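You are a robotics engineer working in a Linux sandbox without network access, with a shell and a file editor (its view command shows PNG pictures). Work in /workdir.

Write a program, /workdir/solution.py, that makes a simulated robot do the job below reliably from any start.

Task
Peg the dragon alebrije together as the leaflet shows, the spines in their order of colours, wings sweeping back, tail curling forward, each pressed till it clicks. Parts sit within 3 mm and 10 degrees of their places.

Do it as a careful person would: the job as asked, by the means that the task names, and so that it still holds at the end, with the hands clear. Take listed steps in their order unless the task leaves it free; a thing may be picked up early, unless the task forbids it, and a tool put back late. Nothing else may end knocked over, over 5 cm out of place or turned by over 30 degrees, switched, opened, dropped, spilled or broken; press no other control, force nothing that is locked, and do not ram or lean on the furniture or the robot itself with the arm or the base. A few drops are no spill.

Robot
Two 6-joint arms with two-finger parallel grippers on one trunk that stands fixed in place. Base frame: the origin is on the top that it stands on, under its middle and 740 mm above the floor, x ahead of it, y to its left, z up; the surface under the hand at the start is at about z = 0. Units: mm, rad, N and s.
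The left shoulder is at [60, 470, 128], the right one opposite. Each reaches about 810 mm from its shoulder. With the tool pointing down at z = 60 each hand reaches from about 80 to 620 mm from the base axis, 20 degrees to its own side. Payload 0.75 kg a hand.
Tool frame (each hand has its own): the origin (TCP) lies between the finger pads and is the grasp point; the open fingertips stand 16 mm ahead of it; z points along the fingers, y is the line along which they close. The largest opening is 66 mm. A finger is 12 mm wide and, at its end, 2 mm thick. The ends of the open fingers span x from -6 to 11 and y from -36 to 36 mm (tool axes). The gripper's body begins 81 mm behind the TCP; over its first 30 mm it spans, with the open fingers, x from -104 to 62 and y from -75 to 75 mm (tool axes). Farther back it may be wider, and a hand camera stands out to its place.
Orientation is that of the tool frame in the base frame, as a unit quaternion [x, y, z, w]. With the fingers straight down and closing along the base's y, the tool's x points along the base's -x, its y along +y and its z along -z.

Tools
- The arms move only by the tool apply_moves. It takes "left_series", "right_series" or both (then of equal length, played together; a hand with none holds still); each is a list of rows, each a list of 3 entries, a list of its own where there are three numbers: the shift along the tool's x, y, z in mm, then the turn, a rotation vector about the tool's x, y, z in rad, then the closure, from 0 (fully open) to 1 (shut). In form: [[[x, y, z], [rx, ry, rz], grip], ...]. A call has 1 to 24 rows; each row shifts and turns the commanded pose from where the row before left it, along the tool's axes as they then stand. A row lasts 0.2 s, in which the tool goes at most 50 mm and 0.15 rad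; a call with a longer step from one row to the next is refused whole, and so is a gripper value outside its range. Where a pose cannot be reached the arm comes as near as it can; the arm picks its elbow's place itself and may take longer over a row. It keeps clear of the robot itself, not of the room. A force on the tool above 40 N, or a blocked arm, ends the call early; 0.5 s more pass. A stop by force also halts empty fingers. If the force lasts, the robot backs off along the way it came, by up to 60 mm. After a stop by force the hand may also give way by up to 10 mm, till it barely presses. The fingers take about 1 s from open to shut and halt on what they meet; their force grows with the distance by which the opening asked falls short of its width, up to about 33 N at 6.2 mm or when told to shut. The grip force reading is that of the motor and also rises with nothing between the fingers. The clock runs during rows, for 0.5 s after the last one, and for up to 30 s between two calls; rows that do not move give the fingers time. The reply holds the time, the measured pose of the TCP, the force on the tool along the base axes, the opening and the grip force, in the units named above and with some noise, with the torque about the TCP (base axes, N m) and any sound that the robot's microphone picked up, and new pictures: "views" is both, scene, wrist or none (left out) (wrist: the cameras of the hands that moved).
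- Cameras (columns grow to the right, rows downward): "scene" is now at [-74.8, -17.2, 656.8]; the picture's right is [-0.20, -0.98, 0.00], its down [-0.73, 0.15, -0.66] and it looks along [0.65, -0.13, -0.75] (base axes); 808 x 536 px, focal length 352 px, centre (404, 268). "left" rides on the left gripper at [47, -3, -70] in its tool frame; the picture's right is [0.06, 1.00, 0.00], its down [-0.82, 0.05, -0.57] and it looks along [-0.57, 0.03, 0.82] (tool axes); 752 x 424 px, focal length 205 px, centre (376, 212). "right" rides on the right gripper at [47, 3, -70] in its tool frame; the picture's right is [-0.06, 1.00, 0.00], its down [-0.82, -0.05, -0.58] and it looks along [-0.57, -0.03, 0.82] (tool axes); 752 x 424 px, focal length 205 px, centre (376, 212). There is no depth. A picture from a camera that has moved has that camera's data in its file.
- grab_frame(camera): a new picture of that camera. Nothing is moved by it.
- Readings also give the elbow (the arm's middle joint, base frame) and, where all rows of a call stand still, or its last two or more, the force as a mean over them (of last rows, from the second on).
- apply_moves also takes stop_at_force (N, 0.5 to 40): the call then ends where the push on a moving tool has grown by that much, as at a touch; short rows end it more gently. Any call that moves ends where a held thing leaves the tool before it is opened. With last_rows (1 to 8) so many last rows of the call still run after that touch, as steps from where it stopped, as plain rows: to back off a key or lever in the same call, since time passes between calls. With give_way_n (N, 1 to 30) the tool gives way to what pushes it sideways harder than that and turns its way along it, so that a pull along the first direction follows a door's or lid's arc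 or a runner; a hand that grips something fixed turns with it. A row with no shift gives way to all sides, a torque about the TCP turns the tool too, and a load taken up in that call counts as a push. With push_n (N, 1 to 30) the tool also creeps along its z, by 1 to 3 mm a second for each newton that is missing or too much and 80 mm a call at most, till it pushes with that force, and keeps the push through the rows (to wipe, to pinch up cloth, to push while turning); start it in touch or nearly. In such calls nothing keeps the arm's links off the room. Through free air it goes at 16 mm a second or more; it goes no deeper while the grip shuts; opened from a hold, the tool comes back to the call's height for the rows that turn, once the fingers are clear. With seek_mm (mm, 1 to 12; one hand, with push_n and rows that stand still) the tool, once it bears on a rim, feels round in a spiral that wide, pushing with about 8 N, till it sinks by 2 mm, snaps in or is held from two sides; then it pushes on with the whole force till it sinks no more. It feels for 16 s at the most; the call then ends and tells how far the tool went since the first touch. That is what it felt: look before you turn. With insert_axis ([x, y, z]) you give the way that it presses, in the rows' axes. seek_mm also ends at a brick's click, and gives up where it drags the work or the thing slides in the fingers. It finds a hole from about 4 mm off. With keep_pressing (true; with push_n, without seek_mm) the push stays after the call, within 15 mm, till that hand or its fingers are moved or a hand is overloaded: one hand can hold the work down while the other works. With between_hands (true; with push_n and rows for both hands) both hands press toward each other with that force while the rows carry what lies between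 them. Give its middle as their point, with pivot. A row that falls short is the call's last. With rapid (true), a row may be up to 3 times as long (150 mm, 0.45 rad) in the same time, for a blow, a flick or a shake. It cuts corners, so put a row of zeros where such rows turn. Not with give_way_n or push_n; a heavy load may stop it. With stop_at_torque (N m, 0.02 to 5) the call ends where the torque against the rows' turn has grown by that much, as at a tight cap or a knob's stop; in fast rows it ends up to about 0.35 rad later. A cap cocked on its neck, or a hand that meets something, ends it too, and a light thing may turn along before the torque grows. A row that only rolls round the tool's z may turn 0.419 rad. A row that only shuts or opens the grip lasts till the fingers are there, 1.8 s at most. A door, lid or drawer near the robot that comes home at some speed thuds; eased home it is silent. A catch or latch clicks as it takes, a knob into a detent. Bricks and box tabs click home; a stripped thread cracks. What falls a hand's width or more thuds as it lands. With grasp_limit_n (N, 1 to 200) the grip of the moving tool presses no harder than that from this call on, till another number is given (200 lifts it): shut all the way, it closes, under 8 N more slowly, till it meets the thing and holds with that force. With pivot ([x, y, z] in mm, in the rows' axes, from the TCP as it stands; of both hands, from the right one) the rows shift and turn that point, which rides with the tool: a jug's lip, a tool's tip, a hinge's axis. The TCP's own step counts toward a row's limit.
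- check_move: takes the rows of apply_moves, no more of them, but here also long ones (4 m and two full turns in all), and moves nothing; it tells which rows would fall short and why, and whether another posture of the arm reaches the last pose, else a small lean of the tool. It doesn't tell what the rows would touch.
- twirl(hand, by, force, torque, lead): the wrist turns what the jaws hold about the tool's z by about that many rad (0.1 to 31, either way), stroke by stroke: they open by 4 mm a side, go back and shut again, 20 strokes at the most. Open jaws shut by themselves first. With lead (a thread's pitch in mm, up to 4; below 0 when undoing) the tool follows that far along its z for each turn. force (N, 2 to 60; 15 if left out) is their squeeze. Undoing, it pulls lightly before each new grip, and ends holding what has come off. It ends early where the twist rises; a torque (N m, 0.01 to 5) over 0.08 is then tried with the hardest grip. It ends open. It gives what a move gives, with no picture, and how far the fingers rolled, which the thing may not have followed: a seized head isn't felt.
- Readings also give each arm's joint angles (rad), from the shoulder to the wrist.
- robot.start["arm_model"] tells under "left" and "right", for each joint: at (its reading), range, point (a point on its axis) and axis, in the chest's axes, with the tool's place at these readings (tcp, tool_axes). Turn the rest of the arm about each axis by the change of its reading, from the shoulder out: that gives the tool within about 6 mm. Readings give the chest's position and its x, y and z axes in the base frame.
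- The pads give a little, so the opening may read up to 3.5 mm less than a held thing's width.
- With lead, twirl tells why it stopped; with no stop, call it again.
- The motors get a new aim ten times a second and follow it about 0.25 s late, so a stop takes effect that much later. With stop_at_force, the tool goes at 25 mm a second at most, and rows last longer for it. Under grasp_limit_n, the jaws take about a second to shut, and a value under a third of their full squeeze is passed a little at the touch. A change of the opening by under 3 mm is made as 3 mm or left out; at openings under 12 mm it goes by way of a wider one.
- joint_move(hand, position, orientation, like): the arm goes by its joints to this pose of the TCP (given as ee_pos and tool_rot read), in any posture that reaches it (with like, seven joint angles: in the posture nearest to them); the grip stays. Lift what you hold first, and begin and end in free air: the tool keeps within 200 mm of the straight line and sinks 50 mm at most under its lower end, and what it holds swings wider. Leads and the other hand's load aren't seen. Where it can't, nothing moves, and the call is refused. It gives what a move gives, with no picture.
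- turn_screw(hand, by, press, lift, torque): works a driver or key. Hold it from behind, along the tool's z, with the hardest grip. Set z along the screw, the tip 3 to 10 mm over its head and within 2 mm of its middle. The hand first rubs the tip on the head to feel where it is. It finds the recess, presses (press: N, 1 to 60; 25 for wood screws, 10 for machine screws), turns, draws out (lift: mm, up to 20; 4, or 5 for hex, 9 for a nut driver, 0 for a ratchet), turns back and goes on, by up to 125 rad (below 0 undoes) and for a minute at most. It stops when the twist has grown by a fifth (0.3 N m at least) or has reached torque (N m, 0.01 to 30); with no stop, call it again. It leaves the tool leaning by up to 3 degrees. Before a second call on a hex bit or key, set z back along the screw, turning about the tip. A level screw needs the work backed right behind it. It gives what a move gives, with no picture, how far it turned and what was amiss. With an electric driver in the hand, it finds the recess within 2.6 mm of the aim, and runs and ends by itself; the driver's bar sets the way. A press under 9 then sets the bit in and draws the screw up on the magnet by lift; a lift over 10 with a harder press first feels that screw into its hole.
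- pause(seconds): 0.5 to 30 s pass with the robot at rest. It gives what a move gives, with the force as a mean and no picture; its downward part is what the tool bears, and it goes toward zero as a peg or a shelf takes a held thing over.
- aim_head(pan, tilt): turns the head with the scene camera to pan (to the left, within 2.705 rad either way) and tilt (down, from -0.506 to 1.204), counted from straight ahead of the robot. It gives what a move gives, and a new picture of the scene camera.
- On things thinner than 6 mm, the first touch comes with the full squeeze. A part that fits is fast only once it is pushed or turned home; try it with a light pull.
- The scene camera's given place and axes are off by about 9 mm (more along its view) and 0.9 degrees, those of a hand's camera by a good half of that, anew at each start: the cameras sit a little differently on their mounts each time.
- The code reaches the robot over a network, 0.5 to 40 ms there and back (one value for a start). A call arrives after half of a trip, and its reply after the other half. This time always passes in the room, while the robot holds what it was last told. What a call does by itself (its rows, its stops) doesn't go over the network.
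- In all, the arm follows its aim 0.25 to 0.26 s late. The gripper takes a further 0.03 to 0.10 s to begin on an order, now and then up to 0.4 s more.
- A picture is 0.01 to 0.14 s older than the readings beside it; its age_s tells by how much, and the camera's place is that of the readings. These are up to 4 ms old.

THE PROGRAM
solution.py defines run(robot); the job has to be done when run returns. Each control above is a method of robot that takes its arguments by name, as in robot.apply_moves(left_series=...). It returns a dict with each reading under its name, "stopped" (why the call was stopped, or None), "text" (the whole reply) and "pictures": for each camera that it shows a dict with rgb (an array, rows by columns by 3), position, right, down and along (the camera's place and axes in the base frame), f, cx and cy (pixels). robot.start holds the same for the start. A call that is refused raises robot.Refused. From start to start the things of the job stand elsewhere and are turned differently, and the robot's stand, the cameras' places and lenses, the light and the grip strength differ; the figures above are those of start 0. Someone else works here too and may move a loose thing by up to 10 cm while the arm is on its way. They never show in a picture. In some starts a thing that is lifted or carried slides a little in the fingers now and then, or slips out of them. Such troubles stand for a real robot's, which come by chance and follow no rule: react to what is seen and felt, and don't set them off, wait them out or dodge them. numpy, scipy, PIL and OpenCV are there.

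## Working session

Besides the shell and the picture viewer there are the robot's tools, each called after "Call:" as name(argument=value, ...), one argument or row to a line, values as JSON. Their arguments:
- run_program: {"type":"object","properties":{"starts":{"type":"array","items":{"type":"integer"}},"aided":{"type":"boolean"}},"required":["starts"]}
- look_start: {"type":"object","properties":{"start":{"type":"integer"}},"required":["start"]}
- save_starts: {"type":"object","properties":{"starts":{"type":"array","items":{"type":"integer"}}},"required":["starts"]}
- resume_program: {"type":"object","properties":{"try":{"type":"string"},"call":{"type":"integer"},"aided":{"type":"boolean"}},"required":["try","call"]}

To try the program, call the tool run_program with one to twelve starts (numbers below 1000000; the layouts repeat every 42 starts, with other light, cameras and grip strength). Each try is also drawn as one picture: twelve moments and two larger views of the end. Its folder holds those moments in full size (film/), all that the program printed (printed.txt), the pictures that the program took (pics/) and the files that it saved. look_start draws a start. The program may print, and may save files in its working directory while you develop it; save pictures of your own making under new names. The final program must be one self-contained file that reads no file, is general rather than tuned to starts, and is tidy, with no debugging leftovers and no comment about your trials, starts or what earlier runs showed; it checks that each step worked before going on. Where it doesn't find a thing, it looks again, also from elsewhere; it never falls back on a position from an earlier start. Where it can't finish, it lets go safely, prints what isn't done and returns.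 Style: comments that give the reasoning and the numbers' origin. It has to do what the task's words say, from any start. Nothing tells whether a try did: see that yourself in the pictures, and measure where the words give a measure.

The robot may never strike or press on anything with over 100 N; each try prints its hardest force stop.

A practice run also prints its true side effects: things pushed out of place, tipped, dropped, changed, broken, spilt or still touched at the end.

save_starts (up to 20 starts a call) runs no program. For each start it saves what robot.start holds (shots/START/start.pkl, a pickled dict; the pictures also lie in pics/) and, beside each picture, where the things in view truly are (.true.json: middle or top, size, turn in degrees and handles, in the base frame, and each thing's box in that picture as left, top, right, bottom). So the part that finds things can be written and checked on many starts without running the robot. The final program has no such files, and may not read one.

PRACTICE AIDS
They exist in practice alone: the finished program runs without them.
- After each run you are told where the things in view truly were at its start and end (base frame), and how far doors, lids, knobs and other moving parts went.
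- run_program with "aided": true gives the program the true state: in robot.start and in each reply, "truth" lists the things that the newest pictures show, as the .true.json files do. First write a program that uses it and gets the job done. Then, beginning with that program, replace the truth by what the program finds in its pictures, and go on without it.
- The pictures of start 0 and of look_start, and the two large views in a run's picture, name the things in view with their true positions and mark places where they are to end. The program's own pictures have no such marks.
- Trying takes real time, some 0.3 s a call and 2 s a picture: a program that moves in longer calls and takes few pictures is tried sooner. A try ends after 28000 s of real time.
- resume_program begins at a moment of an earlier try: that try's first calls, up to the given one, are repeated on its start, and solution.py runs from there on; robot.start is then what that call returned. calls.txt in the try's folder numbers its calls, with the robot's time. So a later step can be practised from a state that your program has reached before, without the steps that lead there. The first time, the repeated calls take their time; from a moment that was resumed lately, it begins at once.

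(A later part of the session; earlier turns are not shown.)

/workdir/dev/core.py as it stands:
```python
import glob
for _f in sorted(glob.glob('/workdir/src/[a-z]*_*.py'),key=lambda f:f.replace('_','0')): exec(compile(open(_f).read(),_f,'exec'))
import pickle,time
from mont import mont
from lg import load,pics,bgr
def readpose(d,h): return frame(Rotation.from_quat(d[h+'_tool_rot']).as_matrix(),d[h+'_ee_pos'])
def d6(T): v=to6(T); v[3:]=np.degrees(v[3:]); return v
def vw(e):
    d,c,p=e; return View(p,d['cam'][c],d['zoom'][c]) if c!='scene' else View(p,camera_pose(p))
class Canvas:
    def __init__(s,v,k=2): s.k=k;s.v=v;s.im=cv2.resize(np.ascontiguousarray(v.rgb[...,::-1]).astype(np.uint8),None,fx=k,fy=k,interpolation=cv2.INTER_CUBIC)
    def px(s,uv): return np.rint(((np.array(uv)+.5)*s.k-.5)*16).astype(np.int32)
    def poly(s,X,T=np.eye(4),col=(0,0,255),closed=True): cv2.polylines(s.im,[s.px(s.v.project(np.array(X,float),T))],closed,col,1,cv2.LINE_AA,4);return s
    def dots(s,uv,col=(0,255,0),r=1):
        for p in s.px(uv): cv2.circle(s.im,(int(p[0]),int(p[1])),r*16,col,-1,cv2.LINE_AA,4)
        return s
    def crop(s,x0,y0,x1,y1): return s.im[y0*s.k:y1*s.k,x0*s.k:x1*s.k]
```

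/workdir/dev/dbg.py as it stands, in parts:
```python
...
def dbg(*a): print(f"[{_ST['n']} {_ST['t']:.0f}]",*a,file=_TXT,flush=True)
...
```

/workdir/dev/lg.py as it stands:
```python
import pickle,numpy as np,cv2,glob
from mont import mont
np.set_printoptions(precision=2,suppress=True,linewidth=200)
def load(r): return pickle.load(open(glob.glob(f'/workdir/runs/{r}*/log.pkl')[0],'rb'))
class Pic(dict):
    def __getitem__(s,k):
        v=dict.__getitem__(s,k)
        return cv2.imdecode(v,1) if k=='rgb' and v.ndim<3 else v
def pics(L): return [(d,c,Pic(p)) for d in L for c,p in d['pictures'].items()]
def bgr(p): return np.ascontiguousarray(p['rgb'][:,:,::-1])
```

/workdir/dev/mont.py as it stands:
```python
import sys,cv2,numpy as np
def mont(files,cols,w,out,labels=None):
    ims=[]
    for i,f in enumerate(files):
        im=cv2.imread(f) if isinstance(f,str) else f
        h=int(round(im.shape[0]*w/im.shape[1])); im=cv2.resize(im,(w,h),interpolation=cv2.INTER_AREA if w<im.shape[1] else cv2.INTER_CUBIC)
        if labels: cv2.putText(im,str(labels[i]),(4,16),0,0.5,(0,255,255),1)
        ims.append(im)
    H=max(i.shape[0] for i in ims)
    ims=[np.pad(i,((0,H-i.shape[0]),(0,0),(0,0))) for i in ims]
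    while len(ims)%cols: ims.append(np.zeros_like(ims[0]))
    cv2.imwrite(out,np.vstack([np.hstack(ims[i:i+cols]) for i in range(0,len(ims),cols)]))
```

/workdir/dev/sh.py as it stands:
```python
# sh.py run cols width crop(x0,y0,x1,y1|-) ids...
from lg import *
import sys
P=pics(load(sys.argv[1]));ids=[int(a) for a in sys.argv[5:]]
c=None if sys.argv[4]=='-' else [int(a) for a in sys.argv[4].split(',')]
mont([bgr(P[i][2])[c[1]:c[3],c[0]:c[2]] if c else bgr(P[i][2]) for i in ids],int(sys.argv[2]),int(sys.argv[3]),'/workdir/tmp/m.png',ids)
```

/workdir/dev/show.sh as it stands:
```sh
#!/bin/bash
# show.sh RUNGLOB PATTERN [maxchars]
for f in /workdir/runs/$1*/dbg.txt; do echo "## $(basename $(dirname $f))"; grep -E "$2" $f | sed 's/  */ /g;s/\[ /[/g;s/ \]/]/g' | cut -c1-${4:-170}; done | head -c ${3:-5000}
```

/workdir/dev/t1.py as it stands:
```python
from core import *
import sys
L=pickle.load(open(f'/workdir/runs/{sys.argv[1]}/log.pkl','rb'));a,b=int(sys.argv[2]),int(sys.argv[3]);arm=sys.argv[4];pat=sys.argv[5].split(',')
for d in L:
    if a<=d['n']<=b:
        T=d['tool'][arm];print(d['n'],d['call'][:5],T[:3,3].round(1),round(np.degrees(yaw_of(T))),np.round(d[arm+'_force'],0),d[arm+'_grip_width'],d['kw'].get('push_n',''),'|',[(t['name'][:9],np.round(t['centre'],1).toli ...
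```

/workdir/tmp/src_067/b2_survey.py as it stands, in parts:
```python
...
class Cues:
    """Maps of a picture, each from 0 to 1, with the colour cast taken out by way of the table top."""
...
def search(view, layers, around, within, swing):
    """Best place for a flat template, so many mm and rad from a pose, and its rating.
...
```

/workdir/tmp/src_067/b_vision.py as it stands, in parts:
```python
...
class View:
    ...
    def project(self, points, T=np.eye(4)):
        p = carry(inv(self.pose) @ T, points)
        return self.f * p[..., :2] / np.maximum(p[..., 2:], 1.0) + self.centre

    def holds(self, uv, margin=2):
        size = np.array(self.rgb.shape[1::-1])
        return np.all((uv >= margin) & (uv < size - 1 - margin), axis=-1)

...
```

Call:
resume_program(
  try="067_start1042",
  call=557,
  aided=true,
)

```text
start 1042: the program ran to its end; ended at 1051 s after 106 calls; force stops 0; side effects: none; picture: runs/070_start1042/film.png
truly, at the start (base frame, mm): dragon body middle [249.0, 49.0, 62.0], turned -129.0 degrees; red spine middle [313.0, 409.0, 28.0], turned -88.0 degrees; orange spine middle [255.0, 382.0, 31.0], turned -88.0 degrees; yellow spine middle [318.0, 310.0, 34.0], turned -88.0 degrees; green spine middle [259.0, 282.0, 35.0], turned -88.0 degrees; blue spine middle [252.0, 432.0, 34.0], turned -88.0 degrees; purple spine middle [316.0, 360.0, 31.0], turned -88.0 degrees; pink spine middle [257.0, 332.0, 28.0], turned -88.0 degrees; white horn middle [292.0, -344.0, 34.0], turned -79.0 degrees; yellow ear middle [272.0, -246.0, 39.0], turned -79.0 degrees; orange wing middle [318.0, -270.0, 56.0], turned -79.0 degrees; white horn middle [301.0, -393.0, 34.0], turned -79.0 degrees; yellow ear middle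 [282.0, -295.0, 39.0], turned -79.0 degrees; orange wing middle [357.0, -262.0, 56.0], turned -79.0 degrees; green tail middle [364.0, -373.0, 63.0], turned -79.0 degrees; wing drying board middle [321.0, -313.0, 9.0], turned -79.0 degrees
truly, at the end (base frame, mm): dragon body middle [200.0, -92.0, 62.0], turned 57.0 degrees; red spine middle [180.0, -123.0, 96.0], turned 57.0 degrees; orange spine middle [193.0, -103.0, 101.0], turned 57.0 degrees; purple spine middle [246.0, -20.0, 99.0], turned 57.0 degrees; pink spine middle [260.0, 0.0, 94.0], turned 57.0 degrees; white horn middle [123.0, -186.0, 137.0], turned 60.0 degrees; yellow ear middle [137.0, -153.0, 145.0], turned 57.0 degrees; orange wing middle [286.0, -147.0, 4.0], turned 127.0 degrees; white horn middle [145.0, -201.0, 137.0], turned 58.0 degrees; yellow ear middle [170.0, -174.0, 145.0], turned 57.0 degrees; orange wing middle [185.0, -62.0, 125.0], turned 57.0 degrees; green tail middle [284.0, 38.0, 124.0], turned 57.0 degrees; spine drying board middle [285.0, 360.0, 9.0], turned -88.0 degrees; wing drying board middle [326.0, -309.0, 9.0], turned -79.0 degrees
wing: something is in the right hand's way
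wing: something is in the right hand's way
wing: the wing has not clicked
wing: the wing has not clicked
wing: the wing has not clicked
wing: the wing has not clicked
067_start1042 [('wing', 'slot')]
```

```bash
cd /workdir; dev/show.sh 068_start1049 "=====|held [0-9]|PECK|dots|SPUN|turned|cone|press" 2200 110; dev/show.sh 070_start1042 "=====|held [0-9]|PECK|TROUBLE|press|closed|REPLY|hover" 3500 130
```

```text
## 068_start1049
[279 0] ===== horn board
[361 574] held 0.96 [0. 0.] [-0. -0. 0.] 10.9
[362 579] held 0.92 [0. 0.] [-0. -0. 0.] 10.9
[364 581] held 0.85 [0. 0.] [-0. -0. 0.] 10.9
[374 590] PECK horn (0, 0) 3 [-5.05 2.43 2.4 4.43 2.7 6.13 2.4 8.21 1.8]
[384 601] cone 7.8 [10.59 11.64 2.96]
[384 601] dots 0.4908843 (np.int64(27), np.int64(54))
[384 601] SPUN 0 [32]
[385 602] press 8 0.3 [7.64 8.38 8.47] 7.9
[386 604] press 13 0.9 [5.36 5.34 14.22] 7.9
[387 606] press 18 2.0 [2.53 1.64 19.93] 7.9
[392 611] ===== horn board
[402 625] held 0.99 [0. 0.] [0. 0. 0.] 10.9
[403 630] held 0.92 [0. 0.] [0. 0. 0.] 10.9
[405 633] held 0.77 [0. 0.] [0. 0. 0.] 10.9
[413 640] PECK horn (0, 0) 4 [-4.8 3.2 2.9 4.29 3. 6.19 2.7 8.29 3.3]
[423 651] cone 7.3 [10.66 11.93 2.83]
[423 651] dots 0.8807513 (np.int64(20), np.int64(27))
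[423 651] SPUN -6 [-3]
[424 652] turned from 0.0 7.3 [6.5 7.1 -0.3]
[425 654] press 8 0.6 [8.78 9.6 7.9] 7.3
[426 655] press 13 1.0 [6.5 6.28 14.24] 7.4
[427 657] press 18 1.9 [3.98 3.4 20.05] 7.5
## 070_start1042
[557 0] ===== wing board
[564 900] hover [[0.2, 0.1, 0.7]] [-0.16 0.17 0.06]
[565 901] closed 5.9 [-1.52 -1.51 2.03] [-0.39 -0.6 1.55 0.03 0.07 0.21]
[569 905] held 0.1 [0. 0.] [-0. -0. 0.] 5.7
[571 911] held 0.09 [0. 0.] [-0. -0. 0.] 5.7
[573 914] held 0.06 [0. 0.] [-0. -0. 0.] 5.7
[575 917] TROUBLE something is in the right hand's way
[575 917] ===== wing hand
[586 935] TROUBLE something is in the right hand's way
[586 935] ===== wing hand
[589 945] held 0.37 [0. 0.] [-0. -0. 0.] 5.7
[591 948] held 0.3 [0. 0.] [-0. -0. 0.] 5.7
[595 952] hover [[-0.6, 0.6, 0.8], [0.6, -0.0, 0.2]] [0.43 -0.17 -0.08]
[598 954] PECK wing (0, 0) 2 [-3.78 2.29 3.6 4.69 3.4 6.79 2.9]
[599 956] press 8 3.8 [-0.57 -2.45 9.11] 5.7
[600 958] press 13 11.3 [-1.03 -3.33 11.27] 5.7
[601 960] press 18 11.9 [-1.29 -4.97 19.97] 5.7
[602 961] press 24 12.7 [-1.97 -6.41 25.36] 5.9
[614 974] hover [[-1.2, 0.7, -1.3], [-0.5, -0.4, -1.4]] [-0.35 0.43 -0.05]
[615 976] press 8 15.2 [2.48 5.27 2.72] 0.0
[616 978] press 13 44.7 [0.09 0.23 3.34] 0.0
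[620 981] TROUBLE the wing has not clicked
[620 981] ===== wing slot
[631 1002] hover [[-1.3, 0.5, -2.0], [0.2, -0.6, -0.9]] [-0.4 0.02 0.05]
[632 1003] press 8 15.9 [1.51 3.18 3.25] 0.0
[636 1007] TROUBLE the wing has not clicked
[636 1007] ===== wing slot
[643 1021] hover [[0.5, -0.3, -0.7]] [-0.04 0.09 0.]
[644 1023] press 8 16.1 [1.15 2.05 3.52] 0.0
[648 1026] TROUBLE the wing has not clicked
[648 1026] ===== wing slot
[657 1042] hover [[-0.9, -0.3, -1.5], [0.4, -0.5, 0.8]] [-0.04 -0.17 0.02]
[658 1044] press 8 16.2 [0.99 1.55 3.32] 0.0
[662 1047] TROUBLE the wing has not clicked
```

```bash
cd /workdir; dev/show.sh 069_start1048 "=====|held [0-9]|PECK|TROUBLE|press|closed" 3000 80; cd dev; python3 t1.py 069_start1048 563 570 right "orange wing" | cut -c1-130
```

```text
## 069_start1048
[556 0] ===== wing board
[563 838] closed 5.9 [-0.27 -0.58 3.36] [0.39 -0.01 1.93 0.07 0.25 0.08]
[570 849] held 0.26 [0. 0.] [-0. -0. 0.] 5.9
[577 855] PECK wing (0, 0) 3 [-4.6 -1.72 12.6]
[581 858] held 0.12 [0. 0.] [-0. -0. 0.] 5.9
[592 868] PECK wing (0, 0) 3 [-4.34 -1.96 12.2]
[596 871] held 0.12 [0. 0.] [-0. -0. 0.] 5.9
[603 877] PECK wing (-2, 0) 4 [-3.07 -1.69 10.6]
[607 880] held 0.12 [0. 0.] [-0. -0. 0.] 5.9
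[612 885] PECK wing (2, 0) 5 [-2.91 -0.72 11.9]
[616 888] held 0.14 [0. 0.] [-0. -0. 0.] 5.9
[623 894] PECK wing (-4, 0) 5 [-4.02 -3.95 16.7]
[627 898] held 0.1 [0. 0.] [-0. -0. 0.] 5.9
[638 907] PECK wing (0, 1.6) 4 [-3.44 -0.95 14.5]
[642 910] held 0.09 [0. 0.] [-0. -0. 0.] 5.9
[653 919] PECK wing (0, -1.6) 4 [-5.57 -1.48 15.1]
[657 923] held 0.1 [0. 0.] [-0. -0. 0.] 5.9
[660 926] PECK wing (4, 0) 4 [-2.59 0.41 13.5]
[664 929] held 0.14 [0. 0.] [-0. -0. 0.] 5.9
[667 932] PECK wing (-6, 0) 5 [-4.59 -2.8 15.8]
[671 935] held 0.12 [0. 0.] [-0. -0. 0.] 5.9
[674 938] PECK wing (-8, 0) 4 [-3.38 -2.59 15.9]
[678 941] held 0.11 [0. 0.] [-0. -0. 0.] 5.9
[689 950] PECK wing (-10, 0) 4 [-3.99 -2.01 13.4]
[693 953] held 0.1 [0. 0.] [-0. -0. 0.] 5.9
[698 958] PECK wing (2, 1.6) 5 [-3.74 -3.37 15.8]
[702 961] held 0.15 [0. 0.] [-0. -0. 0.] 5.9
[707 966] PECK wing (-2, -1.6) 4 [-2.83 -2.35 15.2]
[711 969] held 0.11 [0. 0.] [-0. -0. 0.] 5.9
[714 972] PECK wing (2, -1.6) 5 [-5.27 -0.69 15.1]
[718 975] held 0.12 [0. 0.] [-0. -0. 0.] 5.9
[721 978] PECK wing (-2, 1.6) 5 [-2.78 -2.69 15.7]
[725 981] held 0.13 [0. 0.] [-0. -0. 0.] 5.9
[732 988] PECK wing (6, 0) 4 [-5.31 0.69 14.3]
[736 991] held 0.13 [0. 0.] [-0. -0. 0.] 5.9
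[741 995] PECK wing (-12, 0) 4 [-3.87 -0.48 13.4]
[752 1005] PECK wing (8, 0) 4 [-6.1 0.4 14.1]
[755 1007] TROUBLE the wing did not find its hole in the dragon
[755 1007] ===== wing hand
[760 1023] held 0.1 [0. 0.] [-0. -0. 0.] 5.7
[762 1026] held 0.27 [0. 0.] [-0. -0. 0.] 5.9
[769 1032] PECK wing (0, 0) 4 [-5.07 -1.39 13.7]
[773 1036] held 0.12 [0. 0.] [-0. -0. 0.] 5.9
[778 1040] PECK wing (0, 0) 3 [-5.6 -1.32 12.7]
[782 1043] held 0.11 [0. 0.] [-0. -0. 0.] 5.9
[791 1051] PECK wing (-2, 0) 5 [-5.63 -0.94 14.3]
[795 1054] held 0.12 [0. 0.] [-0. -0. 0.] 5.9
[810 1067] PECK wing (2, 0) 4 [-5.04 0.45 14.3]
[814 1070] held 0.14 [0. 0.] [-0. -0. 0.] 5.9
[819 1074] PECK wing (-4, 0) 4 [-5.14 -0.86 13.7]
[823 1078] held 0.11 [0. 0.] [-0. -0. 0.] 5.9
[832 1086] PECK wing (0, 1.6) 3 [-4.15 -1.26 12.8]
[836 1089] held 0.13 [0. 0.] [-0. -0. 0.] 5.9
[843 1095] PECK wing (0, -1.6) 4 [-4.75 -0.56 14.1]
[847 1098] held 0.11 [0. 0.] [-0. -0. 0.] 5.9
[852 1102] PECK wing (4, 0) 4 [-3.67 0.63 13.]
[856 1106] held 0.11 [0. 0.] [-0. -0. 0.] 5.9
[871 1118] PECK wing (-6, 0) 4 [-3.56 0.04 13.2]
[875 1121] held 0.11 [0. 0.] [-0. -0. 0.] 5.9
[882 1127] PECK wing (-8, 0) 4 [-2.57 0.13 12.3]
[886 1130] held 0.11 [0. 0.] [-0. -0. 0.] 5.9
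[893 1137] PECK wing (-10, 0) 4 [-4.76 0.73 13.3]
[897 1140] held 0.11 [0. 0.] [-0. -0. 0.] 5.9
[906 1148563 apply [ 267.4 -202.8   54. ] -127 [-0. -1.  3.] 5.9  | [('orange wi', [249.0, -229.0, 56.0], -127.0, 3), ('orange wi', [213.0,
564 joint [ 267.3 -202.8   53.5] -127 [-4. -5.  2.] 5.9  | [('orange wi', [249.0, -229.0, 57.0], -127.0, 1), ('orange wi', [213.0,
565 joint [ 267.8 -201.9   56.9] -127 [-1. -1. -7.] 5.9  | [('orange wi', [249.0, -228.0, 60.0], -127.0, 1), ('orange wi', [213.0,
566 joint [ 268.9 -200.5   70.7] -127 [ 1.  1. -7.] 6.8  | [('orange wi', [240.0, -241.0, 50.0], -127.0, 30), ('orange wi', [213.0
567 apply [ 270.2 -199.8  133. ] -127 [-0. -0. -5.] 5.9  | [('orange wi', [241.0, -240.0, 112.0], -127.0, 30), ('orange wi', [213.
568 apply [264.3   7.  177.9] 158 [ 9. 20.  6.] 5.9  | [('orange wi', [220.0, 24.0, 158.0], 159.0, 28), ('orange wi', [213.0, -36.
569 apply [263.    6.9 138.9] 158 [ 4.  9. -2.] 5.9  | [('orange wi', [218.0, 24.0, 119.0], 159.0, 28), ('orange wi', [213.0, -36.
570 apply [263.    6.9 139.1] 158 [ 3.  8. -2.] 5.9  | [('orange wi', [218.0, 24.0, 119.0], 159.0, 28), ('orange wi', [213.0, -36.
```

```bash
cd /workdir; python3 - <<'E'
import glob,re,collections,numpy as np
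Q=collections.defaultdict(list)
for f in glob.glob('runs/047*/dbg.txt')+glob.glob('runs/05[26]*/dbg.txt')+glob.glob('runs/067*/dbg.txt'):
    for l in open(f):
        if '=====' in l: name=l.split('=====')[1].split()[0]
        m=re.search(r'held (-?[\d.]+) ',l)
        if m and not('1048' in f and name=='wing'): Q[name].append((float(m.group(1)),f.split('/')[1][1:].replace('_start',':')))
for n,v in Q.items(): print(n,len(v),np.percentile([q for q,_ in v],[5,50]).round(2),sorted(v)[:4])
E
cd dev; python3 - <<'E'
from core import *
ims=[]
for r,ids in(('070_start1042',(2,3,4)),('069_start1048',(2,3,4))):
    P=pics(load(r));ims+=[bgr(P[i][2])[:,190:560] for i in ids]
mont(ims,6,280,'/workdir/tmp/m.png',list(range(6)))
E
python3 t1.py 070_start1042 566 571 right "orange wing" | cut -c1-110
```

```text
red 144 [0.91 0.97] [(0.86, '67:1010'), (0.88, '56:1032'), (0.88, '67:1010'), (0.89, '52:1023')]
orange 152 [0.89 0.94] [(0.85, '52:1019'), (0.85, '52:1023'), (0.86, '56:1034'), (0.86, '67:1041')]
yellow 146 [0.63 0.89] [(0.5, '52:1023'), (0.5, '52:1023'), (0.54, '56:1032'), (0.58, '56:1032')]
green 144 [0.94 0.96] [(0.93, '52:1026'), (0.93, '56:1030'), (0.93, '56:1035'), (0.93, '67:1008')]
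blue 145 [0.91 0.97] [(0.81, '67:1042'), (0.89, '52:1023'), (0.89, '67:1010'), (0.89, '67:1042')]
purple 144 [0.93 0.97] [(0.87, '52:1019'), (0.91, '52:1019'), (0.92, '52:1026'), (0.93, '47:3')]
pink 144 [0.91 0.96] [(0.83, '52:1023'), (0.85, '52:1022'), (0.86, '67:1010'), (0.87, '47:3')]
horn 288 [0.78 0.94] [(0.59, '47:33'), (0.6, '56:1034'), (0.62, '67:1041'), (0.65, '52:1024')]
ear 289 [0.74 0.86] [(0.68, '47:3'), (0.68, '47:3'), (0.68, '56:1035'), (0.7, '56:1029')]
tail 150 [0.9  0.96] [(0.81, '67:1048'), (0.82, '47:41'), (0.82, '67:1048'), (0.84, '47:41')]
wing 290 [0.81 0.89] [(0.77, '47:13'), (0.77, '52:1024'), (0.77, '56:1037'), (0.77, '67:1046')]
566 joint [ 309.8 -243.    53.7] 100 [-4. -4.  3.] 5.7  | [('orange wi', [320.0, -265.0, 57.0], -79.0, 2), ('o
567 joint [ 312.4 -241.2   58.2] 100 [-0. -1. -6.] 5.7  | [('orange wi', [323.0, -264.0, 61.0], -79.0, 2), ('o
568 joint [ 312.3 -240.4   71.2] 100 [ 1.  1. -7.] 5.7  | [('orange wi', [323.0, -263.0, 74.0], -79.0, 1), ('o
569 apply [ 314.8 -239.8  133.4] 100 [ 1. -0. -6.] 5.7  | [('orange wi', [323.0, -250.0, 80.0], -74.0, 80), ('
570 apply [ 205.5 -144.8  226.5] -125 [0. 0. 2.] 5.7  | [('orange wi', [219.0, -130.0, 173.0], 61.0, 79), ('or
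571 apply [ 205.7 -145.2  196.1] -125 [1. 0. 3.] 5.7  | [('orange wi', [219.0, -130.0, 143.0], 61.0, 79), ('or
```

View /workdir/tmp/m.png

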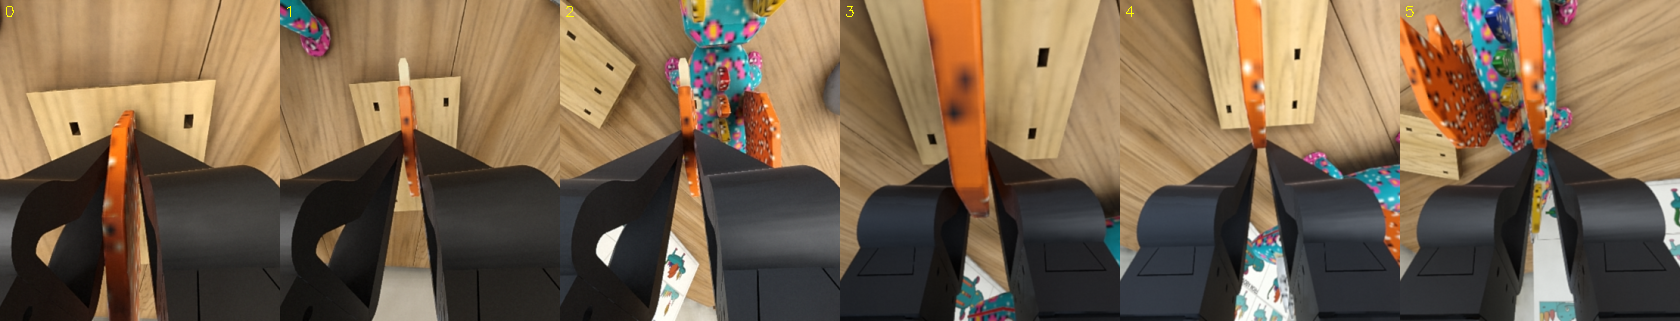

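```bash
cd /workdir; cp -r src tmp/src_068
cd dev; python3 - <<'E'
from core import *
import collections
H=collections.defaultdict(list)
for r in('067_start1042','067_start1048','067_start1009','067_start1044'):
    L=load(r);P=pics(L)
    for d,c,p in P[:16]:
        if c!='right' or 'truth' not in d: continue
        v=vw((d,c,p));cu=Cues(v)
        for t in d['truth']:
            if not any(k in t['name'] for k in('wing','ear','tail','horn')) or 'board' in t['name']: continue
            uv=v.project(np.array([t['centre']],float));
            if not v.holds(uv,10).all(): continue
            x,y=uv[0].astype(int);b=np.s_[y-6:y+7,x-6:x+7];m=cu.paint[b]>0.9
            if m.sum()>30: H[t['name']].append(np.median(cu.hue[b][m]))
for k,v in H.items(): print(k,np.round(v))
E
python3 sh.py 070_start1042 2 760 - 5 7; grep -E "PIC" ../runs/070_start1042/dbg.txt | tr '\n' ' ' | cut -c1-700
```

```text
yellow ear [45. 42. 44. 45. 31. 23. 43. 42. 45. 43. 30. 30. 43. 44. 33. 40. 32. 31. 45. 44. 32. 42.]
orange wing [28. 18. 21. 15. 21. 22. 17. 21. 21. 17. 20. 22. 20. 23. 25. 18. 25. 19. 24. 23. 16. 22.]
green tail [108. 108. 114.  25. 108. 112. 109. 121.  96.]
white horn [16. 15.]
[560 895] PIC 0 right [562 898] PIC 1 right [565 901] PIC 2 right [569 905] PIC 3 right [571 911] PIC 4 right [573 914] PIC 5 right [577 922] PIC 6 scene [578 926] PIC 7 right [580 930] PIC 8 right [588 940] PIC 9 scene [589 945] PIC 10 right [591 948] PIC 11 right [609 969] PIC 12 right [622 986] PIC 13 scene [623 989] PIC 14 left [626 996] PIC 15 right [638 1012] PIC 16 scene [640 1018] PIC 17 right [650 1031] PIC 18 scene [652 1037] PIC 19 right 
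```

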